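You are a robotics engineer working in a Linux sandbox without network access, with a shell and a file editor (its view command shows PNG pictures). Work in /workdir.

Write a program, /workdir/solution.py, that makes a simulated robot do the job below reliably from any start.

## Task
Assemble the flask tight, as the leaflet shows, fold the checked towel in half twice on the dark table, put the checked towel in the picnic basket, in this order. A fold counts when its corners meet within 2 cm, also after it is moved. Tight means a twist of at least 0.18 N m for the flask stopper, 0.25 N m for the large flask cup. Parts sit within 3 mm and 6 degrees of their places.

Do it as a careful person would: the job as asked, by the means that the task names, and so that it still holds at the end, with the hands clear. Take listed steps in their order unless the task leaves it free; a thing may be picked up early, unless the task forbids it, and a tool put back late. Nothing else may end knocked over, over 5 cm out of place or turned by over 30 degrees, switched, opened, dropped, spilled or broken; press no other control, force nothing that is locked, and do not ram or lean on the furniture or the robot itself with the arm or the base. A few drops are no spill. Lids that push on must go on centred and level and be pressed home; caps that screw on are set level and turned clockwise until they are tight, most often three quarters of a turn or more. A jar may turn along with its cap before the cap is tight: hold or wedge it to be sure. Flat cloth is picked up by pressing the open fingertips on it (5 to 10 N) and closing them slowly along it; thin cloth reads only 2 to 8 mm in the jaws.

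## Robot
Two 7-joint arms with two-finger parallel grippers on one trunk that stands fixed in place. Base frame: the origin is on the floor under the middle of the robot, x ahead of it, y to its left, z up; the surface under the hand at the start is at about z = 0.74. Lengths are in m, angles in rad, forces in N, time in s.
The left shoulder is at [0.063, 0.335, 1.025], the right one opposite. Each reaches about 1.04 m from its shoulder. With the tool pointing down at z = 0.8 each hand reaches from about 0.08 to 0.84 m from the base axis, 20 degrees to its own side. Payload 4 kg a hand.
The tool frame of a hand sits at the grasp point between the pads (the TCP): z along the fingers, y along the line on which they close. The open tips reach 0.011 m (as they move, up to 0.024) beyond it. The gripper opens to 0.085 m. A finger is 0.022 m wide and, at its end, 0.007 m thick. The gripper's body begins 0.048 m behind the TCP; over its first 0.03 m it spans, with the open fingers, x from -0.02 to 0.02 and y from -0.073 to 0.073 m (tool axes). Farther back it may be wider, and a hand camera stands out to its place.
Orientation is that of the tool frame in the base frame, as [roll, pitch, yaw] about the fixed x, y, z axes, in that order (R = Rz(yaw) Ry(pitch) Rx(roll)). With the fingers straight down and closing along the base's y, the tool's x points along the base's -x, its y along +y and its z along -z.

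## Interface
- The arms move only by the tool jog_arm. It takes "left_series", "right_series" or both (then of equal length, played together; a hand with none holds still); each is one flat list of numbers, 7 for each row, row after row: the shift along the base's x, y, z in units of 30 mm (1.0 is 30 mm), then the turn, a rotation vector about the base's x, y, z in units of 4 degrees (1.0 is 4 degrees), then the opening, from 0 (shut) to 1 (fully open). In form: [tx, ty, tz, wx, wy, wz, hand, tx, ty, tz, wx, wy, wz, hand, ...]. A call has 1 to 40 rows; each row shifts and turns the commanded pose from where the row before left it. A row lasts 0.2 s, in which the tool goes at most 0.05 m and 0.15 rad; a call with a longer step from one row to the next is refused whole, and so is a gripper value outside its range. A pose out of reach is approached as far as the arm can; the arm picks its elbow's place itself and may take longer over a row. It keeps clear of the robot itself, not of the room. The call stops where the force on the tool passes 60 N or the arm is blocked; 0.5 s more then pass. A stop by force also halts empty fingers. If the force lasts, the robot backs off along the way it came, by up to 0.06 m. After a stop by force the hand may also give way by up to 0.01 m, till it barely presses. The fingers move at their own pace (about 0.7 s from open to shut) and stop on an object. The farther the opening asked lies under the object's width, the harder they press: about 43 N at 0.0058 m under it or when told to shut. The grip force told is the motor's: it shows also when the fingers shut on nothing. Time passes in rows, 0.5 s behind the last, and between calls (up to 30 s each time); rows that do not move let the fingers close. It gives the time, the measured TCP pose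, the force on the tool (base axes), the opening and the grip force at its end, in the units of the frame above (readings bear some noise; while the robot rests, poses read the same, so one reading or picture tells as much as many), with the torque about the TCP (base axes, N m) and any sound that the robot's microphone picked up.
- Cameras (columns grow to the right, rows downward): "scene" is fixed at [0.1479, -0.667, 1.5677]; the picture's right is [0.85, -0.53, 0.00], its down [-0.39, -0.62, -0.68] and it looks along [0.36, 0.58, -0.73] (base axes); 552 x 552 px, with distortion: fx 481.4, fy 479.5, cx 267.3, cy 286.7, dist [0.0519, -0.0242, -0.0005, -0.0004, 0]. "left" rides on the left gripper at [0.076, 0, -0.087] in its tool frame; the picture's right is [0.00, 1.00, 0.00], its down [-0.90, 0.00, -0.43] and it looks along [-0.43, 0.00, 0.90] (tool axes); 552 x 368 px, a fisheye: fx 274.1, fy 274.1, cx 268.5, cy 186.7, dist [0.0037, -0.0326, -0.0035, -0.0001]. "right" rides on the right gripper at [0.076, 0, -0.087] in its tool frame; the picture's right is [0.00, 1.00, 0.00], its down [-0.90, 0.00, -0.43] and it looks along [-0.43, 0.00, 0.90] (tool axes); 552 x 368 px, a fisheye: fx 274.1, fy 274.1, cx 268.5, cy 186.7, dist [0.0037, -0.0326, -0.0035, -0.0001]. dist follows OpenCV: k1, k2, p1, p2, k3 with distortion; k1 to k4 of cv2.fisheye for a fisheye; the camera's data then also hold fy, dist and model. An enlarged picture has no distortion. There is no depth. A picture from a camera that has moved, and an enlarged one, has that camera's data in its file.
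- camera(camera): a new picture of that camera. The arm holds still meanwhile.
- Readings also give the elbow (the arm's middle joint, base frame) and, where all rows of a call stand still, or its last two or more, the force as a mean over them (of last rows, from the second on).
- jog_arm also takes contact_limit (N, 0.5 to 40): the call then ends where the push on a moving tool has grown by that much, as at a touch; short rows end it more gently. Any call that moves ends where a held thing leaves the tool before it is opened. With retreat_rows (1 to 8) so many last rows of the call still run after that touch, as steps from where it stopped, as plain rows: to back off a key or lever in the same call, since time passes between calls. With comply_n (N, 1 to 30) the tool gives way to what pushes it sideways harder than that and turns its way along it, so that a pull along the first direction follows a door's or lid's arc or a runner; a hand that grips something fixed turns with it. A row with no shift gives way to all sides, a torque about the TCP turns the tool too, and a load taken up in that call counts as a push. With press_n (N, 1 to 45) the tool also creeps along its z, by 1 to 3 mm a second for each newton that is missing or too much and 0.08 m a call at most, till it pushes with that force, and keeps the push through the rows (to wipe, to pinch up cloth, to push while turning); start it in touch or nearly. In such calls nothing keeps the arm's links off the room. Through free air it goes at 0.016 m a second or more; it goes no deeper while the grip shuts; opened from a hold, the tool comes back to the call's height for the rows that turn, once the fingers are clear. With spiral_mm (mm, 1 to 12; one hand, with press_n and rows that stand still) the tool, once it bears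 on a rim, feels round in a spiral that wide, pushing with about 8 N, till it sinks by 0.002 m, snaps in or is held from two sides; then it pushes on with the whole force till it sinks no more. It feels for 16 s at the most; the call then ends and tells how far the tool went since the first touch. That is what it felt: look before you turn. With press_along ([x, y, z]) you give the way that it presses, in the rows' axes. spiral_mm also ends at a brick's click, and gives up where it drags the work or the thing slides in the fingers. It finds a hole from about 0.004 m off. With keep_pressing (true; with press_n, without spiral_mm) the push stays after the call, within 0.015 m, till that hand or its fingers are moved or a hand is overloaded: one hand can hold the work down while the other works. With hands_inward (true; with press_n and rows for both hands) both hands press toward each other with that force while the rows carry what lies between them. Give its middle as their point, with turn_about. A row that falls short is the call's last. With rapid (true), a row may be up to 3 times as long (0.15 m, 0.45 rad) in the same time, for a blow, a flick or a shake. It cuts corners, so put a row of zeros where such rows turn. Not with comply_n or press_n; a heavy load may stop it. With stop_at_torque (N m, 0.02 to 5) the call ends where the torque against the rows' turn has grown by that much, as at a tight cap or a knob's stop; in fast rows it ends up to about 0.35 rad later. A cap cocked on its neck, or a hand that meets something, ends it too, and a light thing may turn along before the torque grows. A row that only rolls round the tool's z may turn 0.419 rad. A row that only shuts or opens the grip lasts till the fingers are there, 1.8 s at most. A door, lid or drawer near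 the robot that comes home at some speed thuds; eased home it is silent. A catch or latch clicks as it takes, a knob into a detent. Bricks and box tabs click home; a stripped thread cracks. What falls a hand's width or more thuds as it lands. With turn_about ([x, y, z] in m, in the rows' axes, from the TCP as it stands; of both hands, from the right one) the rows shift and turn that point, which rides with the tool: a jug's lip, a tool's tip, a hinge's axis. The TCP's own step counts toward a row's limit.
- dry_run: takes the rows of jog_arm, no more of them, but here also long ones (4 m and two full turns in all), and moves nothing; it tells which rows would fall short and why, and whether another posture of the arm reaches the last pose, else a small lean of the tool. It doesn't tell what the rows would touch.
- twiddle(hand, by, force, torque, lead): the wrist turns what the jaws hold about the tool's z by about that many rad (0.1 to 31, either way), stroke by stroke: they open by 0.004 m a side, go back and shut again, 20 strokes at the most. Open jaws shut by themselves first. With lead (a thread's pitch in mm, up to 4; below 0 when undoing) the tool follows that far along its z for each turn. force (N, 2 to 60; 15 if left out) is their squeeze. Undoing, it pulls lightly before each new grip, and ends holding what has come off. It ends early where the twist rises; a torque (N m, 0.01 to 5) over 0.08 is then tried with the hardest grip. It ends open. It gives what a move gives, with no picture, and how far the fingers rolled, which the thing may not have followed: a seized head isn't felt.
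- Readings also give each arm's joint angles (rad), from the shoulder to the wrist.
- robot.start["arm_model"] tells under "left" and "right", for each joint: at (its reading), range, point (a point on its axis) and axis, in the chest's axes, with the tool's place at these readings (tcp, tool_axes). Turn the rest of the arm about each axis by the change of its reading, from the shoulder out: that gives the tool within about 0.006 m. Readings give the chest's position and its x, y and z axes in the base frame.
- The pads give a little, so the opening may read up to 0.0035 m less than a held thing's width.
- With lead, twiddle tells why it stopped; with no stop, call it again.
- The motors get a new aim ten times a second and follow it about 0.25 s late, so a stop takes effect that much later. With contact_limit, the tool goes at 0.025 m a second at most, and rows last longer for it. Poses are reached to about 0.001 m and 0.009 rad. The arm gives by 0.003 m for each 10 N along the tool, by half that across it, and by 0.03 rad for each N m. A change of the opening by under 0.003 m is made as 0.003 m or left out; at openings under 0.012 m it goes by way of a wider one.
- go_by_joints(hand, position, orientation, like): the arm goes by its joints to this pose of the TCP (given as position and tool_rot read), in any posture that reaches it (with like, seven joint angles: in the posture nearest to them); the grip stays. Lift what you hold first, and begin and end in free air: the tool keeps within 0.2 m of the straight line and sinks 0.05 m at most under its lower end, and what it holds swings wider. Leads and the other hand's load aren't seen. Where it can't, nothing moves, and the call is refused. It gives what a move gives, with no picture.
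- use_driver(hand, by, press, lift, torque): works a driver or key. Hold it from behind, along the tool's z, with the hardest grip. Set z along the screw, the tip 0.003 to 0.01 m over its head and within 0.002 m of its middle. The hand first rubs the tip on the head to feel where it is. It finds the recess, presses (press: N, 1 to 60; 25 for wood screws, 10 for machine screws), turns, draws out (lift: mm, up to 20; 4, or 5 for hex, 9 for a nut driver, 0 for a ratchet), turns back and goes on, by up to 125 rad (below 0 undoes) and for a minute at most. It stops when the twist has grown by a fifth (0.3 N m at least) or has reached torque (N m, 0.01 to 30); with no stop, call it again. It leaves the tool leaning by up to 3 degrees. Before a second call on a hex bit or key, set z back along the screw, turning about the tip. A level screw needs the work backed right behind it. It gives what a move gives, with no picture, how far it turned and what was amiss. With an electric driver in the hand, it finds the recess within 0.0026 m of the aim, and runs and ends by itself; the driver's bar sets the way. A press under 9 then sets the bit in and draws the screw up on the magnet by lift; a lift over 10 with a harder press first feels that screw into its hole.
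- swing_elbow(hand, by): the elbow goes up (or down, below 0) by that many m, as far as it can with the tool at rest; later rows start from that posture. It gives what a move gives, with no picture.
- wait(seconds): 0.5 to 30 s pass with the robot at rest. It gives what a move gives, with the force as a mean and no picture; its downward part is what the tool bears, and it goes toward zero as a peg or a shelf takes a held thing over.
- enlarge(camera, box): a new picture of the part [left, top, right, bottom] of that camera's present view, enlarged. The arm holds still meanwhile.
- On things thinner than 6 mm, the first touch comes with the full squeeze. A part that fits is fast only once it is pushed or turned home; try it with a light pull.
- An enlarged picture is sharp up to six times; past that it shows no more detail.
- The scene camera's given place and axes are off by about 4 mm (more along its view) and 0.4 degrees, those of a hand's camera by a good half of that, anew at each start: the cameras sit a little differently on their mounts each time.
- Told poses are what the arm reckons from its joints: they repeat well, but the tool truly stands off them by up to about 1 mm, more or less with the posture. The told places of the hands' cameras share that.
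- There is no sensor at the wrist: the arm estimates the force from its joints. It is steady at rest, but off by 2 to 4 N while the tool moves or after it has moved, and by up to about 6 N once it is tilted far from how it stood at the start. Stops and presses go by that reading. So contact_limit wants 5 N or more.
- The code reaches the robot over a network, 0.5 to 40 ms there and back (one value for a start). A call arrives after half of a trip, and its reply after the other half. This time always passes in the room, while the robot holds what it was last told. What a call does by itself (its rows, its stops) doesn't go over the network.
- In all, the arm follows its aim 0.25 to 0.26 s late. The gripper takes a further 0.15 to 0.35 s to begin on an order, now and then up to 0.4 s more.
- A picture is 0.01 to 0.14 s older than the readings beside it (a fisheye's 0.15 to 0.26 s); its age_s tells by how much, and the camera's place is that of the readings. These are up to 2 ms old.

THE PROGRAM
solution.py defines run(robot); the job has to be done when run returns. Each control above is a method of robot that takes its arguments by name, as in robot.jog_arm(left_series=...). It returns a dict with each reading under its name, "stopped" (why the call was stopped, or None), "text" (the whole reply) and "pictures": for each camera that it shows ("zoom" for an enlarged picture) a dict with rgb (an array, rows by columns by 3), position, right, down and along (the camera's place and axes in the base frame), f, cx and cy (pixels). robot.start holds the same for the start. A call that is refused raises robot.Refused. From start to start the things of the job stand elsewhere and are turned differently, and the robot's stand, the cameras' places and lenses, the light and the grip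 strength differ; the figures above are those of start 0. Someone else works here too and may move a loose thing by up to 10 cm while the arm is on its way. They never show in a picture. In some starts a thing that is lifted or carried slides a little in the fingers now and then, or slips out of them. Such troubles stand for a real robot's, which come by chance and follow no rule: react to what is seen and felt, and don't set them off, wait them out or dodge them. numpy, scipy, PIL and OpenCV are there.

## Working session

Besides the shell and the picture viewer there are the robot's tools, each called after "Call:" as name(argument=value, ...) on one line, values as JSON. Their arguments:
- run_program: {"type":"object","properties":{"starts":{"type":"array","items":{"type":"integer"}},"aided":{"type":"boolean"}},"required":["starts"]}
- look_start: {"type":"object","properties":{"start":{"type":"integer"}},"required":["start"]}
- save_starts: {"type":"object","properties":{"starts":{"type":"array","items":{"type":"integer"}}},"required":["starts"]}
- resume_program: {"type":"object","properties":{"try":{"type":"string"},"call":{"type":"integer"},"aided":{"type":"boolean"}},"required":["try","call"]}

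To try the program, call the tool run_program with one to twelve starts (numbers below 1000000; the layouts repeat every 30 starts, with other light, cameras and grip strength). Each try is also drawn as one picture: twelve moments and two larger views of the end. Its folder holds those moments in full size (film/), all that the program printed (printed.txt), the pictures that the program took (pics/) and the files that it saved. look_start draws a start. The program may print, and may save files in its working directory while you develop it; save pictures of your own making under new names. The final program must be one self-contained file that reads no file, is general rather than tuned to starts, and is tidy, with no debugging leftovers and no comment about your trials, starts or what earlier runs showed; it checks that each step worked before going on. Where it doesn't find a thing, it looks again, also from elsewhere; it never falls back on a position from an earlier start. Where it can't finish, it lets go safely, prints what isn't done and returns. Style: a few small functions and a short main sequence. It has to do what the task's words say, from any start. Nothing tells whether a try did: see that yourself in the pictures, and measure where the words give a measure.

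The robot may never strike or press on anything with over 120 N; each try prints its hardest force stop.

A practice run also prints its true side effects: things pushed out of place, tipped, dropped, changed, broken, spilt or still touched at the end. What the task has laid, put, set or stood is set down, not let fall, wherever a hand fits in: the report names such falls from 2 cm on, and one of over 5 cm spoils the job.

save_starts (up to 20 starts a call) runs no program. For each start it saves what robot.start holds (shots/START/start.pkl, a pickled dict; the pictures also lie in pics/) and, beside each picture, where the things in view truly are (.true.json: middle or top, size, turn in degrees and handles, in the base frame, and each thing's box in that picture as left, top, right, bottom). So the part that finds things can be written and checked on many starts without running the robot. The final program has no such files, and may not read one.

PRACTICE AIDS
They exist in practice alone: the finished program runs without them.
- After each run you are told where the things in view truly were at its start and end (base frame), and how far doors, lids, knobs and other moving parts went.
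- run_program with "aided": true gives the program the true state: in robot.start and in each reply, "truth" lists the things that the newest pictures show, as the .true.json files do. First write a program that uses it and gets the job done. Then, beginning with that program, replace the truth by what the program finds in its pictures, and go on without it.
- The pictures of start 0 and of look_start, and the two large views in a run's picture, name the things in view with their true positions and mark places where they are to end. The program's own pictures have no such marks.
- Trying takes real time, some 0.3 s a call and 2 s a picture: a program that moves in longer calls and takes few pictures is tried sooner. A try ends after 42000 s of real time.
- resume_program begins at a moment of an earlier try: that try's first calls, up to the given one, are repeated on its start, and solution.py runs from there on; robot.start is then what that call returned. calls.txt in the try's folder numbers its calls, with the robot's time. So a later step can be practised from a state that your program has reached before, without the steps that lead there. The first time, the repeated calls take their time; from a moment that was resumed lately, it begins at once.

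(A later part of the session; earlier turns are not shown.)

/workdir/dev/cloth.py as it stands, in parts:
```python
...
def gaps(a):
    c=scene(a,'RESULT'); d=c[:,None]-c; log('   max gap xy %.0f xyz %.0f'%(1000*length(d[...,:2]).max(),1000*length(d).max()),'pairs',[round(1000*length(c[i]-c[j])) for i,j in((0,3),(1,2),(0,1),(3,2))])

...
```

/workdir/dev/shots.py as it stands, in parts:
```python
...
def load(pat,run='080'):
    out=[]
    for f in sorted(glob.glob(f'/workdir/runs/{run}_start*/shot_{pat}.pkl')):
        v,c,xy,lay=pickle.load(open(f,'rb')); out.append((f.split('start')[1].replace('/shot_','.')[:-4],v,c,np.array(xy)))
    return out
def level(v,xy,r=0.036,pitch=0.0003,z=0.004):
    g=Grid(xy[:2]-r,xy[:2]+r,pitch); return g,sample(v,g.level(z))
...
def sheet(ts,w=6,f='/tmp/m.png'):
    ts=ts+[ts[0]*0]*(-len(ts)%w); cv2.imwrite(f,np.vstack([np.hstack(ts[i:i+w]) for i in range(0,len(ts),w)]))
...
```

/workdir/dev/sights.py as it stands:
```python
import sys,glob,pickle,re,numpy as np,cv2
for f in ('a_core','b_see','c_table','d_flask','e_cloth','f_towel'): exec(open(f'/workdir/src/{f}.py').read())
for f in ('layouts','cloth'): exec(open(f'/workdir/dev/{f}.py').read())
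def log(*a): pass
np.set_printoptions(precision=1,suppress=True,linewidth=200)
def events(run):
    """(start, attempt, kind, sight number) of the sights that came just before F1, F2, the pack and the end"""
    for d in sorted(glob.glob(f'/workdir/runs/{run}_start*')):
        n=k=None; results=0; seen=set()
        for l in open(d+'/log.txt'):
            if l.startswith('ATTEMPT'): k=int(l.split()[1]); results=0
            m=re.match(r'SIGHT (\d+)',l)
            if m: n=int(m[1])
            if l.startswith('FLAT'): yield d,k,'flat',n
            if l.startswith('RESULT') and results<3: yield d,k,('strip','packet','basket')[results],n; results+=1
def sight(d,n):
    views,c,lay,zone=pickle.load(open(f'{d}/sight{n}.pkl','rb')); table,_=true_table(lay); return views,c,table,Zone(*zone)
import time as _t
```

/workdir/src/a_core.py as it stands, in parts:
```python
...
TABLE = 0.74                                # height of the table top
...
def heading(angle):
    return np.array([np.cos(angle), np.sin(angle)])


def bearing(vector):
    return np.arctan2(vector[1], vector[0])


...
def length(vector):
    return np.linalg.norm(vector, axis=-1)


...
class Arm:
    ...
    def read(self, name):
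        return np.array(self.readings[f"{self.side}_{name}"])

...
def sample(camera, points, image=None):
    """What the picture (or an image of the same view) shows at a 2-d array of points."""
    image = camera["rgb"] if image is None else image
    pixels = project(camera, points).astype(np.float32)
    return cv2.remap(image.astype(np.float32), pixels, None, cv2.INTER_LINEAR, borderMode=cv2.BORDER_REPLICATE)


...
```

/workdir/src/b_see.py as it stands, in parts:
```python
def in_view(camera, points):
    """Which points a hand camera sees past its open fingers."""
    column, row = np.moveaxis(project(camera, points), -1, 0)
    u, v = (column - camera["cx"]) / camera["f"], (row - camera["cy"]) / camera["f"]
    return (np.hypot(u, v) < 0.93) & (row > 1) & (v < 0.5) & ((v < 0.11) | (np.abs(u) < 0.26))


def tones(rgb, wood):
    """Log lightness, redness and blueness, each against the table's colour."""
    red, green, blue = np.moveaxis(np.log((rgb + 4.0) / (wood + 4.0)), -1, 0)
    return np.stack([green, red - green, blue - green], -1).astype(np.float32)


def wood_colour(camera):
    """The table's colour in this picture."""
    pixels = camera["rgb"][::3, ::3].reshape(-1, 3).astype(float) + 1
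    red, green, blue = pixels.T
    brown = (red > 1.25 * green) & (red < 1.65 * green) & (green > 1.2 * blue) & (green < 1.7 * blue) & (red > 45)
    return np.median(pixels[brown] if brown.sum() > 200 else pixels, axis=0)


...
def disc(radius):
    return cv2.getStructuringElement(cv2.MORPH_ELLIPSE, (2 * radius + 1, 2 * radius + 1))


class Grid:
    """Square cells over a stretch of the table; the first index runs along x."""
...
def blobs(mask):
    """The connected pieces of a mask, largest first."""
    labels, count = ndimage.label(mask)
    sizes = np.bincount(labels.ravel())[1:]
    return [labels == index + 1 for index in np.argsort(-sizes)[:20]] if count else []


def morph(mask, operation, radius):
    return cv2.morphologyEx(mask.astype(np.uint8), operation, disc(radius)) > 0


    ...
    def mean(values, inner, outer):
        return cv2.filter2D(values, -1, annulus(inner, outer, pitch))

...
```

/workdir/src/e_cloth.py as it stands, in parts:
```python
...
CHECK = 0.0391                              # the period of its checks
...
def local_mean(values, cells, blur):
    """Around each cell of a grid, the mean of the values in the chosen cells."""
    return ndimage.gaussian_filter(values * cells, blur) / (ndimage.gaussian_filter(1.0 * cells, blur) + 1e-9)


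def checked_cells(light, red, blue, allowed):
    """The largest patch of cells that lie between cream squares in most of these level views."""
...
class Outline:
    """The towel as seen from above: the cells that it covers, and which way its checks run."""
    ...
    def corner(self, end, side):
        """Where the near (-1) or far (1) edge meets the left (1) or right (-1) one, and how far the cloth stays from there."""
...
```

View /tmp/m.png

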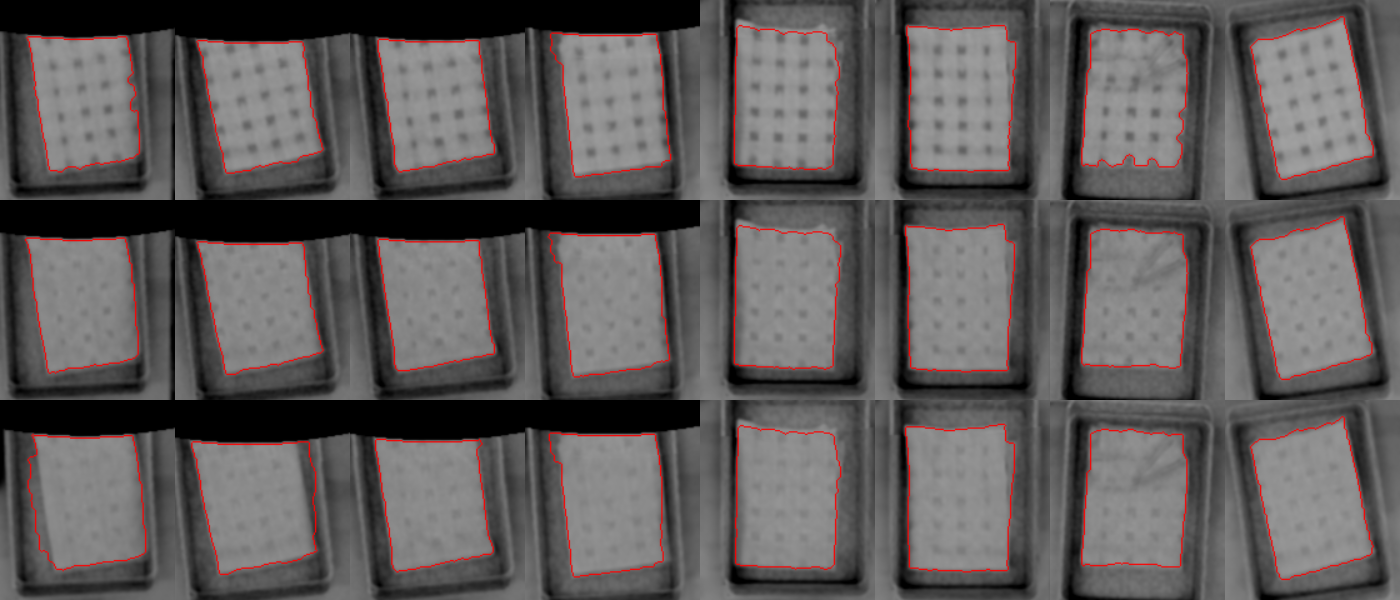

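```bash
cd /workdir && cat > dev/met.py <<'EOF'
exec(open("/workdir/dev/sights.py").read())
sys.path.insert(0,'/workdir/dev'); from shots import load,tile,sheet
old_cells=towel_cells
def basket_cells(light, red, blue, on_table):
    wicker = morph(np.ma.median(red + blue, 0).filled(0) < -0.25, cv2.MORPH_OPEN, 5)
    foreign = morph(wicker, cv2.MORPH_DILATE, 2) | light.mask.all(0)
    core = checked_cells(light, red, blue, on_table & ~foreign)
    outside = foreign | ~morph(core, cv2.MORPH_DILATE, 13)
    blend = cv2.GaussianBlur(np.ma.median(light + 2 * red + blue, 0).filled(-1), (0, 0), 0.7)
    wood = local_mean(blend, ~morph(core, cv2.MORPH_DILATE, 11), 12)
    bright = blend > np.maximum(wood + 0.2, (wood + local_mean(blend, core, 12)) / 2)
    inside = blobs(morph(core | bright & ~outside, cv2.MORPH_ERODE, 1))[0]
    image = cv2.merge([np.uint8(np.clip(100 + 120 * blend, 0, 255))] * 3)
    cells = cv2.watershed(image, np.int32(np.where(inside, 2, outside))) == 2
    return ndimage.binary_fill_holes(blobs(morph(morph(cells, cv2.MORPH_CLOSE, 2), cv2.MORPH_OPEN, 1))[0])
S={s[0]:s for s in load('*')}; D=[]
for d,k,kind,n in events('080'):
    name=d.split('start')[1]+'.%d_%s'%(k,kind)
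    views,c,table,zone=sight(d,n); towel_cells=basket_cells if kind=='basket' else old_cells; o=Outline(views,table,zone)
    if kind in('flat','strip'):
        for e in (1,-1):
            for s in (1,-1):
                t=name+'_'+'nf'[e>0]+'rl'[s>0]
                if t in S: D.append((t,S[t][1],S[t][2],o.corner(e,s)[0],-e*o.ahead,-s*o.left))
    elif name+'_k' in S:
        c=S[name+'_k'][2]; K=c[:,:2].mean(0); e,s=np.sign((K-o.centre)@o.ahead),np.sign((K-o.centre)@o.left)
        for t,(a,b) in (('k',(e,s)),('u',(-e,s)),('v',(e,-s))):
            xy=o.corner(a,b)[0]
            if kind=='basket' and a>0: xy=o.corner(-1,b)[0]; xy=xy+o.ahead*((c[:,:2]-o.corner(-1,s)[0])@o.ahead).max()
            D.append((name+'_'+t,S[name+'_'+t][1],c,xy,-a*o.ahead,-b*o.left))
        D.append((name+'_m',S[name+'_m'][1],c,K,-e*o.ahead,-s*o.left))
pickle.dump(D,open('/tmp/D.pkl','wb')); print(len(D))
EOF
python3 dev/met.py; cat > /tmp/t.py <<'EOF'
exec(open("/workdir/dev/sights.py").read())
sys.path.insert(0,'/workdir/dev'); from shots import sheet
D=pickle.load(open('/tmp/D.pkl','rb'))
def sharp(view,xy,inward):
    cells=Grid([-0.02]*2,[0.04]*2,0.0004).xy; P=np.dstack([xy+cells@inward,np.full(cells.shape[:2],TABLE+0.005)])
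    rgb=cv2.GaussianBlur(sample(view,P),(0,0),0.8); t=tones(rgb,np.median(rgb,(0,1)))
    depth=cells.min(-1)
    seeds=np.uint8(np.select([depth>0.012,depth>0,depth>-0.011],[cv2.GC_FGD,cv2.GC_PR_FGD,cv2.GC_PR_BGD],cv2.GC_BGD))
    cv2.setRNGSeed(0); im=np.uint8(np.clip(128+t*[100,200,200],0,255))
    m=blobs(morph(cv2.grabCut(im,seeds,None,None,None,3,cv2.GC_INIT_WITH_MASK)[0]%2,cv2.MORPH_OPEN,2))[0]
    return rgb,m,cells
T=[]
for n,v,c,xy,a,b in D:
    if n[-2:] in sys.argv[1].split(',') and re.search(sys.argv[2],n):
        rgb,m,cells=sharp(v,xy,np.array([a,b])); im=np.clip(rgb*170/np.percentile(rgb,90),0,255).astype(np.uint8)[...,::-1].copy(); im[m&~morph(m,cv2.MORPH_ERODE,1)]=(0,255,0)
        cv2.putText(im,n.replace('ket',''),(1,10),0,0.35,(255,0,0),1); T.append(im[:150,:150])
sheet(T,9)
EOF
python3 /tmp/t.py _k,_u,_v .
```

```text
176
```

View /tmp/m.png

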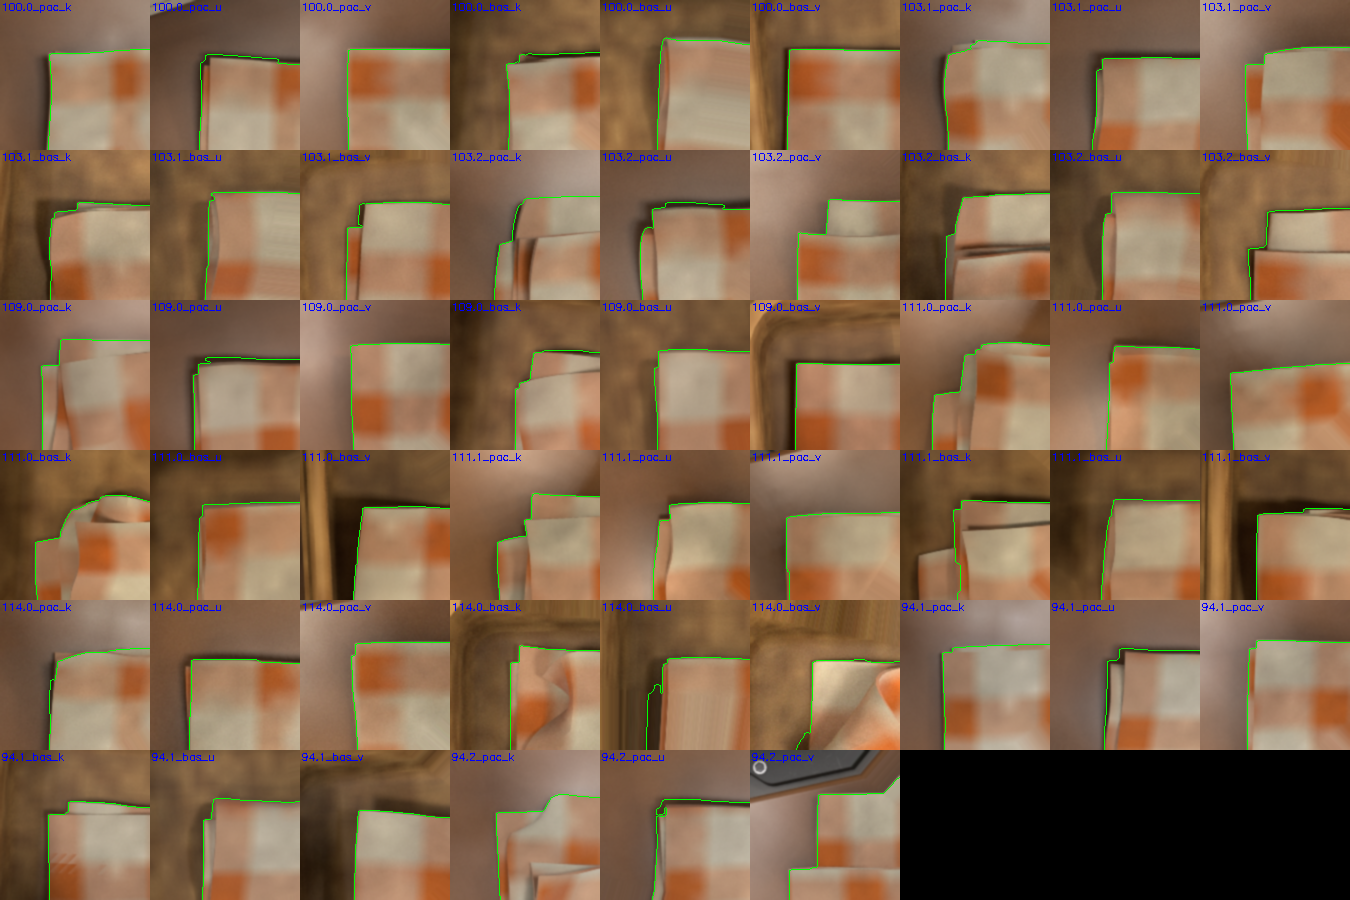

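```bash
cd /workdir && cat > /tmp/t.py <<'EOF'
exec(open("/workdir/dev/sights.py").read())
sys.path.insert(0,'/workdir/dev'); from shots import sheet
D={d[0]:d[1:] for d in pickle.load(open('/tmp/D.pkl','rb'))}
CELLS=Grid([-0.024]*2,[0.036]*2,0.0004).xy
def patch(view,xy,inward,z=0.005):
    return cv2.GaussianBlur(sample(view,np.dstack([xy+CELLS@inward,np.full(CELLS.shape[:2],TABLE+z)])),(0,0),0.8)
def sharp(view,xy,inward):
    rgb=patch(view,xy,inward); depth=CELLS.min(-1); t=tones(rgb,np.median(rgb[depth>0.012],0))
    dark=t[...,0]+t[...,1]<-0.55
    seeds=np.uint8(np.select([dark,depth>0.012,depth>0,depth>-0.017],[cv2.GC_BGD,cv2.GC_FGD,cv2.GC_PR_FGD,cv2.GC_PR_BGD],cv2.GC_BGD))
    cv2.setRNGSeed(0); im=np.uint8(np.clip(160+t*[100,200,200],0,255))
    m=blobs(morph(morph(cv2.grabCut(im,seeds,None,None,None,3,cv2.GC_INIT_WITH_MASK)[0]%2,cv2.MORPH_CLOSE,4),cv2.MORPH_OPEN,3))[0]
    cloth=CELLS[m]; tip=cloth[cloth.max(1)<0.028].min(0)
    return rgb,m,xy+tip@inward,length(cloth-tip).min()
def rise(v1,v2,xy,inward):
    zs=np.arange(0,0.034,0.001); cost=[]
    def edges(v,z,s):
        im=np.log(cv2.GaussianBlur(patch(v,xy,inward,z),(0,0),s)+8); return np.concatenate(np.gradient(im,axis=(0,1)),-1)
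    for z in zs:
        a,b=edges(v1,z,2.5),edges(v2,z,1.5); G=lambda x:ndimage.gaussian_filter(x.sum(-1),7)
        cost.append(G(a*b)/np.sqrt(G(a*a)*G(b*b)))
    return zs[np.argmax(cost,0)],np.max(cost,0)
T=[]
for n in sorted({k[:-2] for k in D if k.endswith('_k')}):
    R={}
    for t in 'kuv':
        v,c,xy,a,b=D[n+'_'+t]; rgb,m,tip,miss=sharp(v,xy,np.array([a,b])); R[t]=tip,miss
        im=np.clip(rgb*170/np.percentile(rgb,90),0,255).astype(np.uint8)[...,::-1].copy(); im[m&~morph(m,cv2.MORPH_ERODE,1)]=(0,255,0); cv2.putText(im,n.replace('ket','')+t,(1,10),0,0.35,(255,0,0),1)
        if t=='k':
            T.append(im[:150,:150]); z,q=rise(v,D[n+'_m'][0],xy,np.array([a,b])); h=cv2.applyColorMap(np.uint8(z/0.034*255),cv2.COLORMAP_JET); h[q<0.8]=0; h[m&~morph(m,cv2.MORPH_ERODE,1)]=255; T.append(h[:150,:150])
    v,c,xy,a,b=D[n+'_k']; L,W=(R['u'][0]-R['k'][0])@a,(R['v'][0]-R['k'][0])@b; q=(c[:,:2]-R['k'][0])@np.array([a,b]).T
    print('%-13s L %.1f W %.1f'%(n,1000*L,1000*W),'miss',np.array([1000*R[t][1] for t in 'kuv']),'true spread',1000*np.ptp(q,axis=0),'tip err',1000*q.min(0),'z',np.round(1000*(c[:,2]-TABLE)),'xy %.0f xyz %.0f'%(1000*length(q[:,None]-q).max(),1000*length(c[:,None]-c).max()))
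sheet(T,8)
EOF
python3 /tmp/t.py
```

```text
100.0_basket  L 217.0 W 156.3 miss [2.3 4.5 0.9] true spread [11.6  5.7] tip err [-3.2  1. ] z [ 6.  8. 22.  6.] xy 12 xyz 18
100.0_packet  L 217.4 W 157.2 miss [1.6 3.7 0.9] true spread [7.  2.6] tip err [ 1.3 -0.8] z [ 1.  3. 15.  1.] xy 7 xyz 15
103.1_basket  L 216.1 W 162.1 miss [4.8 2.2 7.8] true spread [10.4 10.4] tip err [-0.8  1.8] z [23.  6.  8.  6.] xy 12 xyz 20
103.1_packet  L 217.2 W 163.3 miss [6.1 3.  7.3] true spread [ 8.6 10.9] tip err [0.9 1.2] z [17.  1.  3.  1.] xy 12 xyz 19
103.2_basket  L 226.2 W 159.4 miss [6.7 4.1 6.5] true spread [21.8  6.9] tip err [2.4 1. ] z [24. 21. 28.  9.] xy 22 xyz 22
103.2_packet  L 222.8 W 165.9 miss [10.8  4.9 12.4] true spread [17.5 14.2] tip err [3.  1.7] z [16. 13. 23.  5.] xy 20 xyz 23
109.0_basket  L 221.4 W 154.4 miss [7.2 2.  0.9] true spread [14.5 12.1] tip err [-0.8  0.1] z [6. 6. 6. 7.] xy 19 xyz 19
109.0_packet  L 216.3 W 162.3 miss [7.6 2.6 1.3] true spread [11.1 12.5] tip err [ 0.5 -0.8] z [1. 1. 1. 4.] xy 17 xyz 17
111.0_basket  L 218.7 W 164.7 miss [15.   2.3  2.9] true spread [16.7 25.9] tip err [1.6 0.8] z [ 6. 26.  7. 17.] xy 31 xyz 31
111.0_packet  L 221.8 W 173.3 miss [14.   2.3  3.6] true spread [19.9 18.9] tip err [1.  0.8] z [1. 8. 5. 7.] xy 27 xyz 28
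111.1_basket  L 222.5 W 169.6 miss [14.3  4.1  2.2] true spread [22.2 16.9] tip err [0.  0.2] z [15.  6.  6. 21.] xy 28 xyz 29
111.1_packet  L 222.2 W 167.8 miss [13.7  6.6  1.6] true spread [20.4 13.6] tip err [-0.7  0. ] z [ 6.  2.  1. 14.] xy 24 xyz 25
114.0_basket  L 215.0 W 151.7 miss [3.7 2.7 1.1] true spread [89.8 12.4] tip err [ 2.  -0.4] z [10. 15. 13.  9.] xy 90 xyz 90
114.0_packet  L 216.8 W 159.6 miss [5.6 0.9 2. ] true spread [5.8 4. ] tip err [0.9 2.4] z [ 4. 18. 23.  2.] xy 7 xyz 21
94.1_basket   L 224.5 W 153.4 miss [4.9 4.1 1.4] true spread [20.1  8.1] tip err [-0.8  1.2] z [10.  6.  6.  7.] xy 21 xyz 21
94.1_packet   L 219.4 W 160.1 miss [3.  5.7 3.4] true spread [9.9 7.2] tip err [ 1.8 -0.4] z [5. 1. 1. 2.] xy 10 xyz 10
94.2_packet   L 230.1 W 168.2 miss [ 7.3  4.5 10.9] true spread [25.1 22.6] tip err [ 8.1 -1.3] z [ 1. 20.  7.  3.] xy 30 xyz 36
```

View /tmp/m.png

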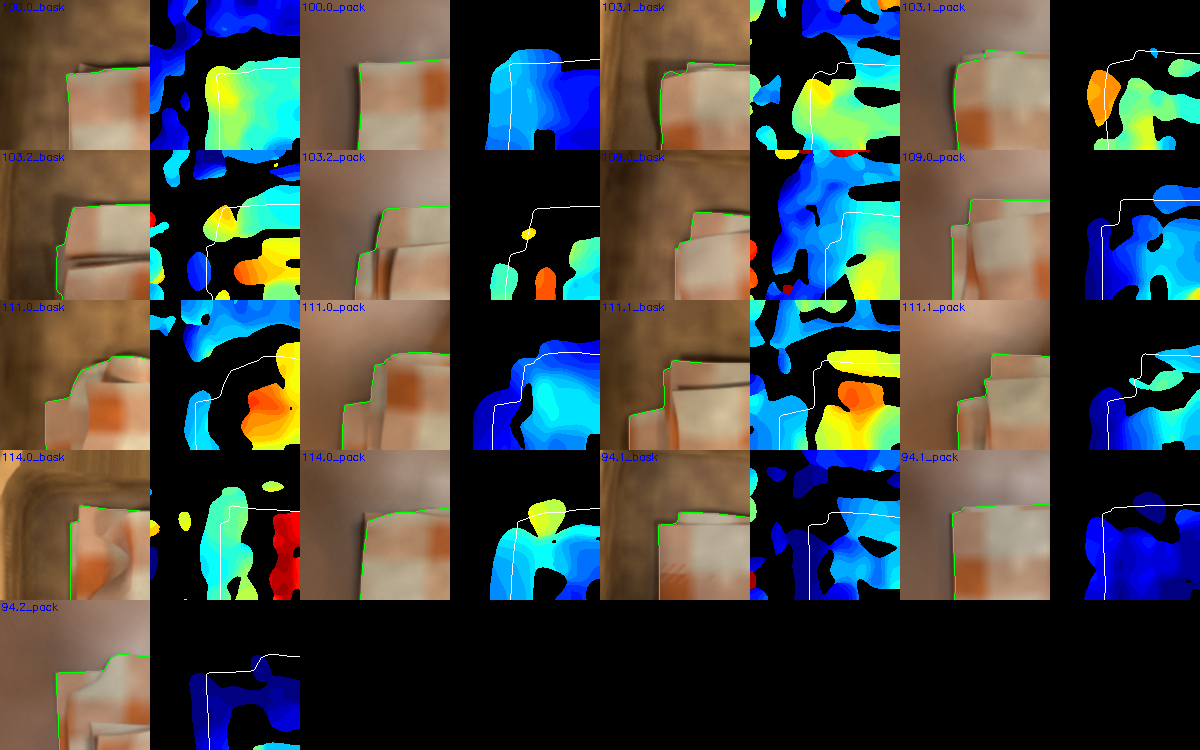

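```bash
cd /workdir && for s in 100 109 114; do echo == $s; grep -E "ATTEMPT|STRIP|turned|F2 tilts|F2 laid|RESULT|pushed|hems clamped|lifted t|in basket|clamped [lr]" runs/080_start$s/log.txt | head -19 | sed -e 's/ real [0-9]*//' -e 's/ open .*//' | cut -c1-150; done
```

```text
== 100
ATTEMPT 0 kind 0 lean 0.0 0.0 roll 0.35
RESULT t 465.7 [[424,-79,6],[421,355,1],[417,358,9],[417,-75,4]]
STRIP t 477.8 [[424,-79,6],[421,355,1],[417,358,9],[417,-75,4]]
    clamped l 4.9/7 r 3.5/40
   turned t 521.3 [[509,8,59],[504,15,62],[489,2,68],[511,9,67]]
   F2 tilts [array([ 1.5521, -0.25  , -0.    ]), array([ 1.5521,  0.27  , -0.    ])]
   F2 laid t 528.9 [[396,1,1],[399,2,3],[398,-2,16],[403,2,1]]
RESULT t 543.9 [[396,-1,1],[399,0,3],[398,-3,15],[403,0,1]]
   pushed 43 t 574.9 [[387,-3,1],[389,-1,3],[389,-5,15],[394,-1,1]]
   pushed 16 t 576.8 [[361,-5,1],[363,-4,3],[362,-7,15],[368,-4,1]]
   pushed -12 t 578.8 [[334,-7,1],[336,-6,3],[335,-9,15],[341,-6,1]]
   pushed -32 t 580.5 [[315,-9,0],[317,-7,3],[316,-11,12],[324,-7,1]]
    clamped r 4.3/39
   hems clamped t 611.4 [[305,-7,2],[306,-3,4],[310,-8,21],[315,-7,1]]
   lifted t 615.1 [[396,2,284],[404,3,280],[422,-9,287],[394,1,271]]
   in basket t 627.0 [[696,-175,31],[690,-177,30],[672,-176,50],[693,-176,14]]
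RESULT t 640.0 [[707,-174,6],[702,-170,8],[702,-169,22],[695,-172,6]]
ATTEMPT 1 kind 1 lean 0.4 0.45 roll -0.1
== 109
ATTEMPT 0 kind 1 lean 0.0 0.0 roll -0.1
RESULT t 738.8 [[380,215,1],[384,-219,5],[378,-220,12],[378,207,1]]
STRIP t 751.8 [[380,215,1],[384,-219,5],[378,-220,12],[378,207,1]]
    clamped l 5.6/8 r 3.2/35
   turned t 798.4 [[447,-130,55],[456,-129,58],[466,-141,67],[440,-123,65]]
   F2 tilts [array([ 1.5535, -0.25  , -0.    ]), array([ 1.5535,  0.27  , -0.    ])]
   F2 laid t 806.7 [[345,-94,1],[345,-90,1],[358,-99,1],[355,-91,4]]
RESULT t 826.7 [[346,-94,1],[345,-90,1],[359,-99,1],[356,-91,4]]
   pushed 42 t 857.7 [[330,-95,1],[330,-91,1],[343,-100,1],[340,-92,4]]
   pushed 15 t 859.6 [[303,-97,1],[303,-93,1],[317,-102,1],[313,-94,4]]
   pushed -14 t 861.6 [[275,-100,1],[275,-95,1],[288,-104,1],[285,-96,4]]
   pushed -32 t 863.3 [[258,-101,0],[258,-97,0],[272,-105,1],[267,-98,4]]
    clamped r 4.8/34
   hems clamped t 893.0 [[238,-87,9],[240,-81,10],[254,-100,1],[242,-86,15]]
   lifted t 896.8 [[379,-92,301],[372,-86,294],[371,-101,274],[389,-87,301]]
   in basket t 908.4 [[596,-354,52],[617,-365,43],[629,-347,27],[574,-365,52]]
RESULT t 922.5 [[651,-349,6],[652,-354,6],[636,-344,6],[638,-345,7]]
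ATTEMPT 1 kind 2 lean 0.4 0.45 roll -0.5
== 114
ATTEMPT 0 kind 3 lean 0.0 0.45 roll -0.5
RESULT t 858.0 [[423,-224,1],[427,206,13],[420,209,19],[418,-219,4]]
STRIP t 869.8 [[423,-224,1],[427,206,13],[420,209,19],[418,-219,4]]
    clamped l 3.7/34 r 4.1/34
   turned t 904.2 [[495,-131,43],[481,-124,51],[451,-115,55],[500,-121,46]]
   F2 tilts [array([ 1.5413, -0.2632,  0.4498]), array([1.5413, 0.2568, 0.4498])]
   F2 laid t 911.8 [[366,-75,4],[371,-69,19],[369,-73,23],[367,-70,2]]
RESULT t 927.3 [[367,-75,4],[372,-70,18],[370,-73,23],[368,-71,2]]
   pushed 24 t 958.9 [[357,-78,4],[361,-72,18],[360,-76,22],[358,-74,2]]
   pushed -2 t 960.8 [[334,-83,4],[337,-77,18],[336,-81,22],[334,-79,2]]
   pushed -34 t 962.8 [[305,-85,-4],[301,-80,11],[301,-83,14],[308,-80,-5]]
    clamped r 13.7/20
   hems clamped t 985.0 [[293,-79,0],[296,-78,17],[295,-80,23],[296,-77,-1]]
   lifted t 988.8 [[367,-33,274],[377,-48,282],[409,-79,299],[364,-31,268]]
   in basket t 1000.4 [[620,-390,50],[603,-374,60],[536,-390,16],[624,-390,11]]
RESULT t 1015.7 [[644,-359,10],[632,-367,15],[554,-359,13],[638,-355,9]]
ATTEMPT 1 kind 0 lean 0.4 0.0 roll 0.35
```

```bash
cd /workdir && cat dev/sheet.py | head -20; for s in 103 111 94 114 109; do echo -n "$s: "; grep -E "^(ATTEMPT|SIGHT|FLAT)" runs/080_start$s/log.txt | awk '{printf "%s%s ", substr($1,1,1)=="S"?"":substr($1,1,1), $1=="FLAT"?"":$2}'; echo; done
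```

```text
import sys,cv2,numpy as np,glob
# usage: sheet.py RUN start:sights ...   e.g. 058 0:3,4,10
ims=[]
for a in sys.argv[2:]:
    s,ks=a.split(':')
    for k in ks.split(','):
        im=cv2.imread(glob.glob(f'/workdir/runs/{sys.argv[1]}*_start{s}/sight{k}.png')[0]); o=np.zeros((220,300,3),np.uint8); o[:im.shape[0],:im.shape[1]]=im; cv2.putText(o,f'{s}:{k}',(2,12),0,0.45,(255,255,0),1); ims.append(o)
ims+=[ims[0]*0]*(-len(ims)%4)
cv2.imwrite('/tmp/m.png',np.vstack([np.hstack(ims[i:i+4]) for i in range(0,len(ims),4)]))
103: A0 0 1 2 3 4 5 6 F 7 A1 8 9 10 F 11 12 13 A2 14 15 16 17 18 19 20 21 22 F 23 24 25 A3 
111: A0 0 1 2 3 4 5 6 F 7 8 9 A1 10 11 12 13 14 15 16 17 18 19 20 F 21 22 23 A2 
94: A0 0 1 2 3 4 F 5 A1 6 7 8 9 F 10 11 12 A2 13 14 15 16 17 18 19 F 20 21 A3 22 23 24 
114: A0 0 1 2 3 4 5 6 7 8 9 10 11 12 13 F 14 15 16 A1 17 18 19 20 21 
109: A0 0 1 2 3 4 5 6 7 F 8 9 10 A1 11 12 13 14 15 
```

```bash
cd /workdir && sed -i 's/len(ims)%4/len(ims)%5/; s/ims\[i:i+4\]/ims[i:i+5]/; s/len(ims),4)/len(ims),5)/' dev/sheet.py && python3 dev/sheet.py 080 103:14,15,16,17,18,19,20,21,22 111:10,11,12,13,14,15,16,17,18,19,20 94:13,14,15,16,17,18,19,22,23,24 && echo ok
```

```text
ok
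```

View /tmp/m.png

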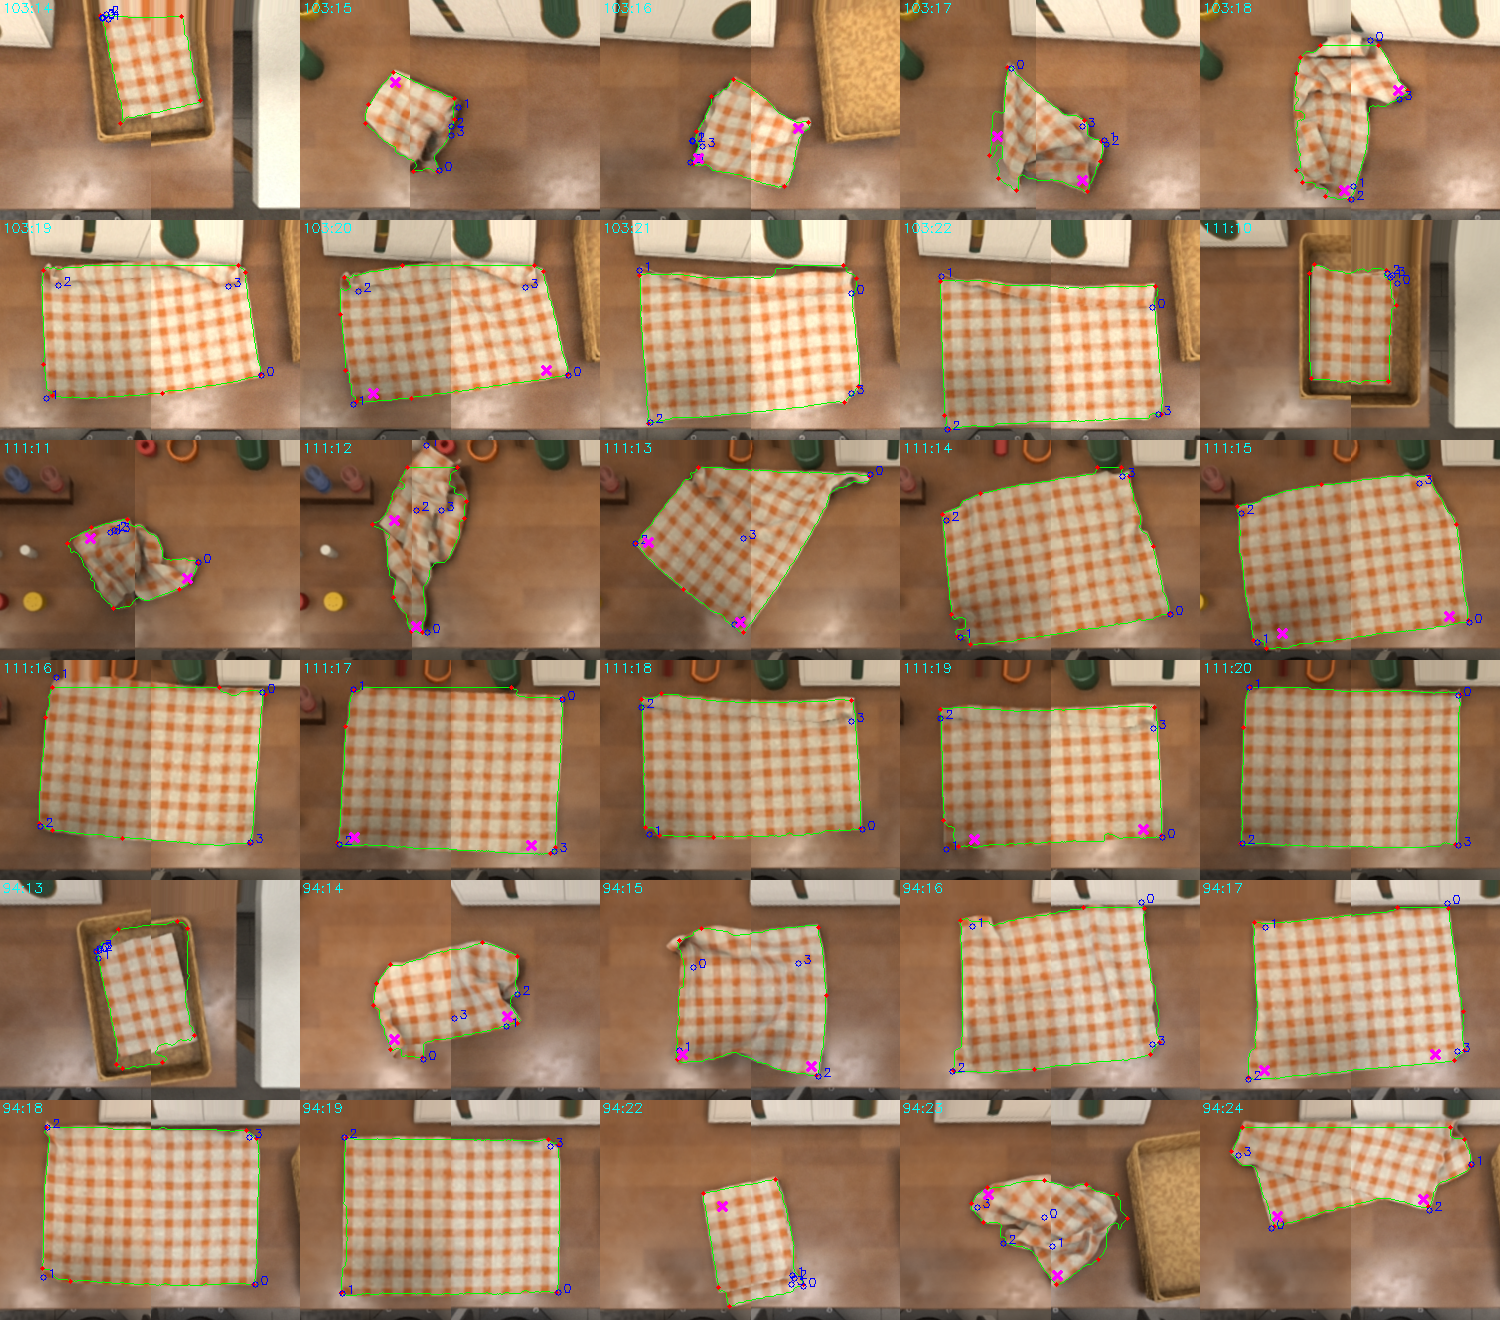

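```bash
cd /workdir && cat > /tmp/t2.py <<'EOF'
src=open('/tmp/t.py').read(); exec(src[:src.index('T=[]')])
T=[]
for n in sorted({k[:-3] for k in D if k.endswith('flat_nl')}):
    out=[]
    for t in ('nl','nr','fl','fr'):
        v,c,xy,a,b=D[n+'_'+t]; rgb,m,tip,miss=sharp(v,xy,np.array([a,b]))
        im=np.clip(rgb*170/np.percentile(rgb,90),0,255).astype(np.uint8)[...,::-1].copy(); im[m&~morph(m,cv2.MORPH_ERODE,1)]=(0,255,0)
        i=None if c is None else np.argmin(length(c[:,:2]-xy)); z=-1 if c is None else round(1000*(c[i,2]-TABLE))
        cv2.putText(im,n[:-5]+t+' %.1f z%d'%(1000*miss,z),(1,10),0,0.35,(255,0,0),1); T.append(cv2.resize(im[:150,:150],(120,120)) if 0 else im[:150,:150])
sheet(T,8)
EOF
python3 /tmp/t2.py && echo ok
```

```text
ok
```

View /tmp/m.png

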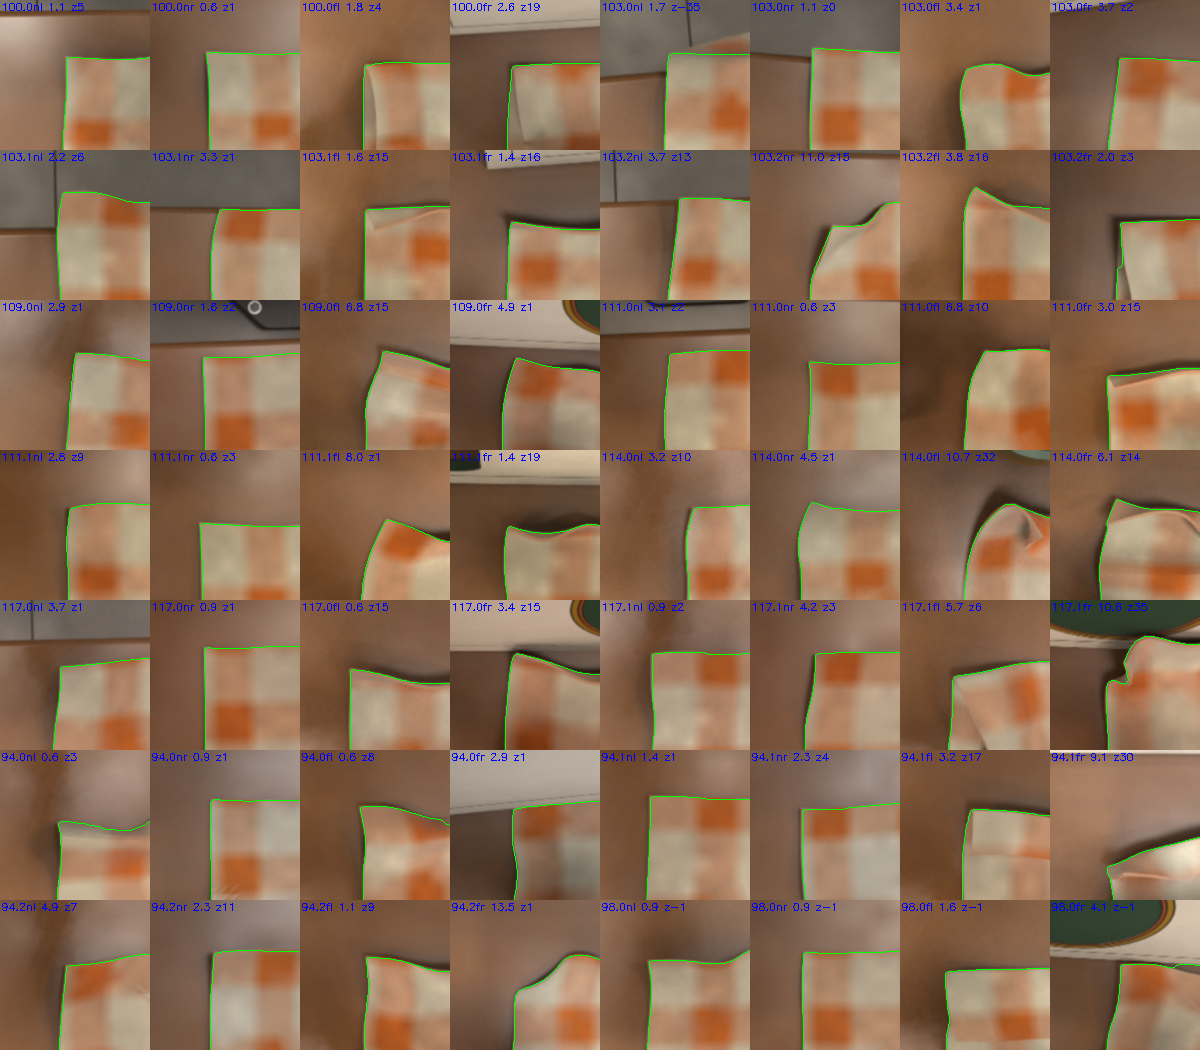

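```bash
cd /workdir && cat > /tmp/t2.py <<'EOF'
src=open('/tmp/t.py').read(); exec(src[:src.index('T=[]')])
T=[]
for n in sorted({k[:-2] for k in D if k.endswith('_k')}):
    v,c,xy,a,b=D[n+'_k']; tip=sharp(v,xy,np.array([a,b]))[2]; v=D[n+'_m'][0]
    cells=Grid((0.022,0.022),(0.19,0.135),0.0007).xy; P=np.dstack([tip+cells@np.array([a,b]),np.full(cells.shape[:2],TABLE+0.008)])
    red=np.log(cv2.GaussianBlur(sample(v,P)[...,0],(0,0),1)); hat=cv2.morphologyEx(red,cv2.MORPH_BLACKHAT,disc(5))
    print(n,'%.3f %.3f'%(hat.max(),np.percentile(hat,99.5)))
    im=cv2.cvtColor(np.uint8(np.clip(hat*1200,0,255)),cv2.COLOR_GRAY2BGR)[:238,:160].copy(); cv2.putText(im,n,(1,10),0,0.4,(0,255,0),1); T.append(im)
sheet(T,9)
EOF
python3 /tmp/t2.py | paste - - - 
```

```text
100.0_basket 0.065 0.036	100.0_packet 0.049 0.035	103.1_basket 0.057 0.038
103.1_packet 0.061 0.039	103.2_basket 0.059 0.039	103.2_packet 0.066 0.040
109.0_basket 0.049 0.035	109.0_packet 0.064 0.037	111.0_basket 0.056 0.036
111.0_packet 0.058 0.038	111.1_basket 0.052 0.038	111.1_packet 0.054 0.038
114.0_basket 0.353 0.210	114.0_packet 0.061 0.040	94.1_basket 0.063 0.036
94.1_packet 0.058 0.039	94.2_packet 0.207 0.134	
```

```bash
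cd /workdir && cat > /tmp/t3.py <<'EOF'
exec(open("/workdir/dev/sights.py").read())
def stripe(o,checks,xy,d):
    w=np.exp(-(length(o.grid.xy-xy)/0.04)**2); z=(checks*w*np.exp(2j*np.pi/CHECK*((o.grid.xy-xy)@d))).sum()
    return np.angle(z)/2/np.pi*CHECK
R=[]
for d,k,kind,n in events('080'):
    if kind!='flat': continue
    views,c,table,zone=sight(d,n)
    if c is None: continue
    o=Outline(views,table,zone); P=o.grid.level(0.003); seen=np.array([in_view(v,P) for v in views])
    red=np.ma.array([tones(sample(v,P),wood_colour(v))[...,1] for v in views],mask=~seen).mean(0).filled(0); checks=(red-red[o.mask].mean())*(o.depth>0.004)
    idx=np.argsort(c[:,0])[:2]; idx=idx[np.argsort(-c[idx,1])]; a,b=c[idx,:2]; left=(a-b)/length(a-b); ahead=heading(bearing(left)-np.pi/2)
    s=[stripe(o,checks,(a+b)/2+0.04*ahead+j*CHECK*left,left) for j in (-4,-2,0,2,4)]; print(d[-3:],k,idx,'span %.0f'%(1000*length(a-b)),1000*np.array(s),'z',np.round(1000*(c[idx,2]-TABLE)))
EOF
python3 /tmp/t3.py
```

```text
100 0 [2 3] span 432 [6.6 7.  7.9 8.4 8.8] z [5. 1.]
103 0 [3 2] span 416 [4.2 5.  4.7 5.1 4.8] z [-35.   0.]
103 1 [0 1] span 428 [-13.4 -12.7 -11.3 -10.2  -9.7] z [6. 1.]
103 2 [2 3] span 423 [0.3 2.2 4.2 5.4 6.6] z [13. 15.]
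109 0 [3 2] span 427 [-0.2 -0.3 -0.7  0.1 -1. ] z [1. 2.]
111 0 [0 1] span 430 [-10.5  -9.4  -7.7  -5.9  -4.8] z [2. 3.]
111 1 [2 3] span 431 [ 6.   6.7  8.   9.3 10.1] z [9. 3.]
114 0 [2 3] span 427 [ 6.9  8.4  9.8 10.9 11. ] z [10.  1.]
117 0 [3 2] span 432 [-7.3 -7.9 -7.5 -6.5 -6.2] z [1. 1.]
117 1 [0 1] span 428 [-11.2 -11.4 -10.8 -10.4  -9.2] z [2. 3.]
t94 0 [3 2] span 433 [-7.4 -7.7 -7.9 -6.9 -6.3] z [3. 1.]
t94 1 [0 1] span 434 [-11.7 -13.1 -12.7 -12.  -10.9] z [1. 4.]
t94 2 [1 0] span 432 [3.3 3.2 4.4 5.3 6.2] z [ 7. 11.]
```

```bash
cd /workdir && grep -H -E "calibrate|disagree" runs/080_start*/log.txt | sed 's|runs/080_start||; s|/log.txt||' | cut -c1-110; cat > /tmp/t3.py <<'EOF'
exec(open("/workdir/dev/sights.py").read())
def stripe(o,checks,xy,d):
    w=np.exp(-(length(o.grid.xy-xy)/0.04)**2); z=(checks*w*np.exp(2j*np.pi/CHECK*((o.grid.xy-xy)@d))).sum()
    return np.angle(z)/2/np.pi*CHECK
for d,k,kind,n in events('080'):
    if kind!='strip': continue
    views,c,table,zone=sight(d,n); o=Outline(views,table,zone); P=o.grid.level(0.003); s=[]
    for v in views:
        red=tones(sample(v,P),wood_colour(v))[...,1]; m=(o.depth>0.004)&in_view(v,P); checks=(red-red[m].mean())*m; s.append([stripe(o,checks,o.centre,a) for a in (o.left,o.ahead)])
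    s=1000*np.array(s); print(d[-3:],k,'left',s[:,0]-s[:,0].mean(),'ahead',s[:,1]-s[:,1].mean())
EOF
python3 /tmp/t3.py
```

```text
100:calibrate left [ 0.4561  0.2508  0.0019 -0.0001] [0.0006]
100:calibrate right [ 0.4618 -0.0115 -0.0027  0.0016] [0.0002]
103:calibrate left [ 0.4761  0.3301 -0.001   0.0016] [0.0007]
103:calibrate right [0.4977 0.0725 0.0012 0.0005] [0.0006]
109:calibrate left [ 0.4174  0.1193 -0.0028 -0.0018] [0.0006]
109:calibrate right [ 0.4146 -0.1382 -0.0001  0.0006] [0.0002]
111:calibrate left [ 0.4719 -0.0175 -0.0008 -0.0011] [0.0007]
111:calibrate right [ 0.4829 -0.2755  0.0011  0.0016] [0.0007]
114:calibrate left [ 0.51    0.1228 -0.0007  0.0022] [0.0003]
114:calibrate right [ 0.5019 -0.1355  0.0001  0.0007] [0.0003]
117:calibrate left [ 0.5143  0.104  -0.0005  0.0002] [0.0004]
117:calibrate right [ 0.5261 -0.1608 -0.0053 -0.002 ] [0.0005]
94:calibrate left [0.4906 0.1527 0.0018 0.0011] [0.0001]
94:calibrate right [ 0.5163 -0.1084 -0.0012  0.0006] [0.0002]
98:calibrate left [0.5308 0.19   0.001  0.0007] [0.0009]
98:calibrate right [ 0.5146 -0.0723 -0.0005 -0.0014] [0.0001]
100 0 left [ 0.1  0.3 -0.5  0.1] ahead [ 1.  -1.   0.6 -0.6]
103 0 left [-0.2  0.4 -0.3  0.2] ahead [ 0.3 -0.5  0.7 -0.4]
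103 1 left [-0.2  0.5 -0.6  0.2] ahead [ 0.3 -0.9  1.  -0.4]
103 2 left [-0.3  0.7 -0.7  0.4] ahead [ 0.3 -0.5  0.7 -0.5]
109 0 left [ 0.9 -0.9  1.1 -1.1] ahead [ 0.3 -0.7  0.9 -0.4]
111 0 left [-0.3  0.5 -0.7  0.5] ahead [-1.7  1.5 -1.5  1.7]
111 1 left [-0.1  0.3 -0.6  0.4] ahead [-1.8  1.5 -1.3  1.6]
114 0 left [-0.1  0.2  0.5 -0.6] ahead [ 0.  -0.3  0.3 -0. ]
117 0 left [ 0.8 -0.9  1.6 -1.5] ahead [-0.2 -0.  -0.1  0.3]
117 1 left [ 0.3 -0.7  0.9 -0.6] ahead [ 0.2  0.3 -0.4 -0.2]
t94 0 left [ 0.  -0.2  0.4 -0.3] ahead [ 0.4 -0.5  0.5 -0.4]
t94 1 left [ 0.3 -0.4  0.4 -0.3] ahead [ 0.2 -0.5  0.4 -0.1]
t94 2 left [ 0.2 -0.2  0.4 -0.5] ahead [ 0.1 -0.5  0.5 -0.1]
```

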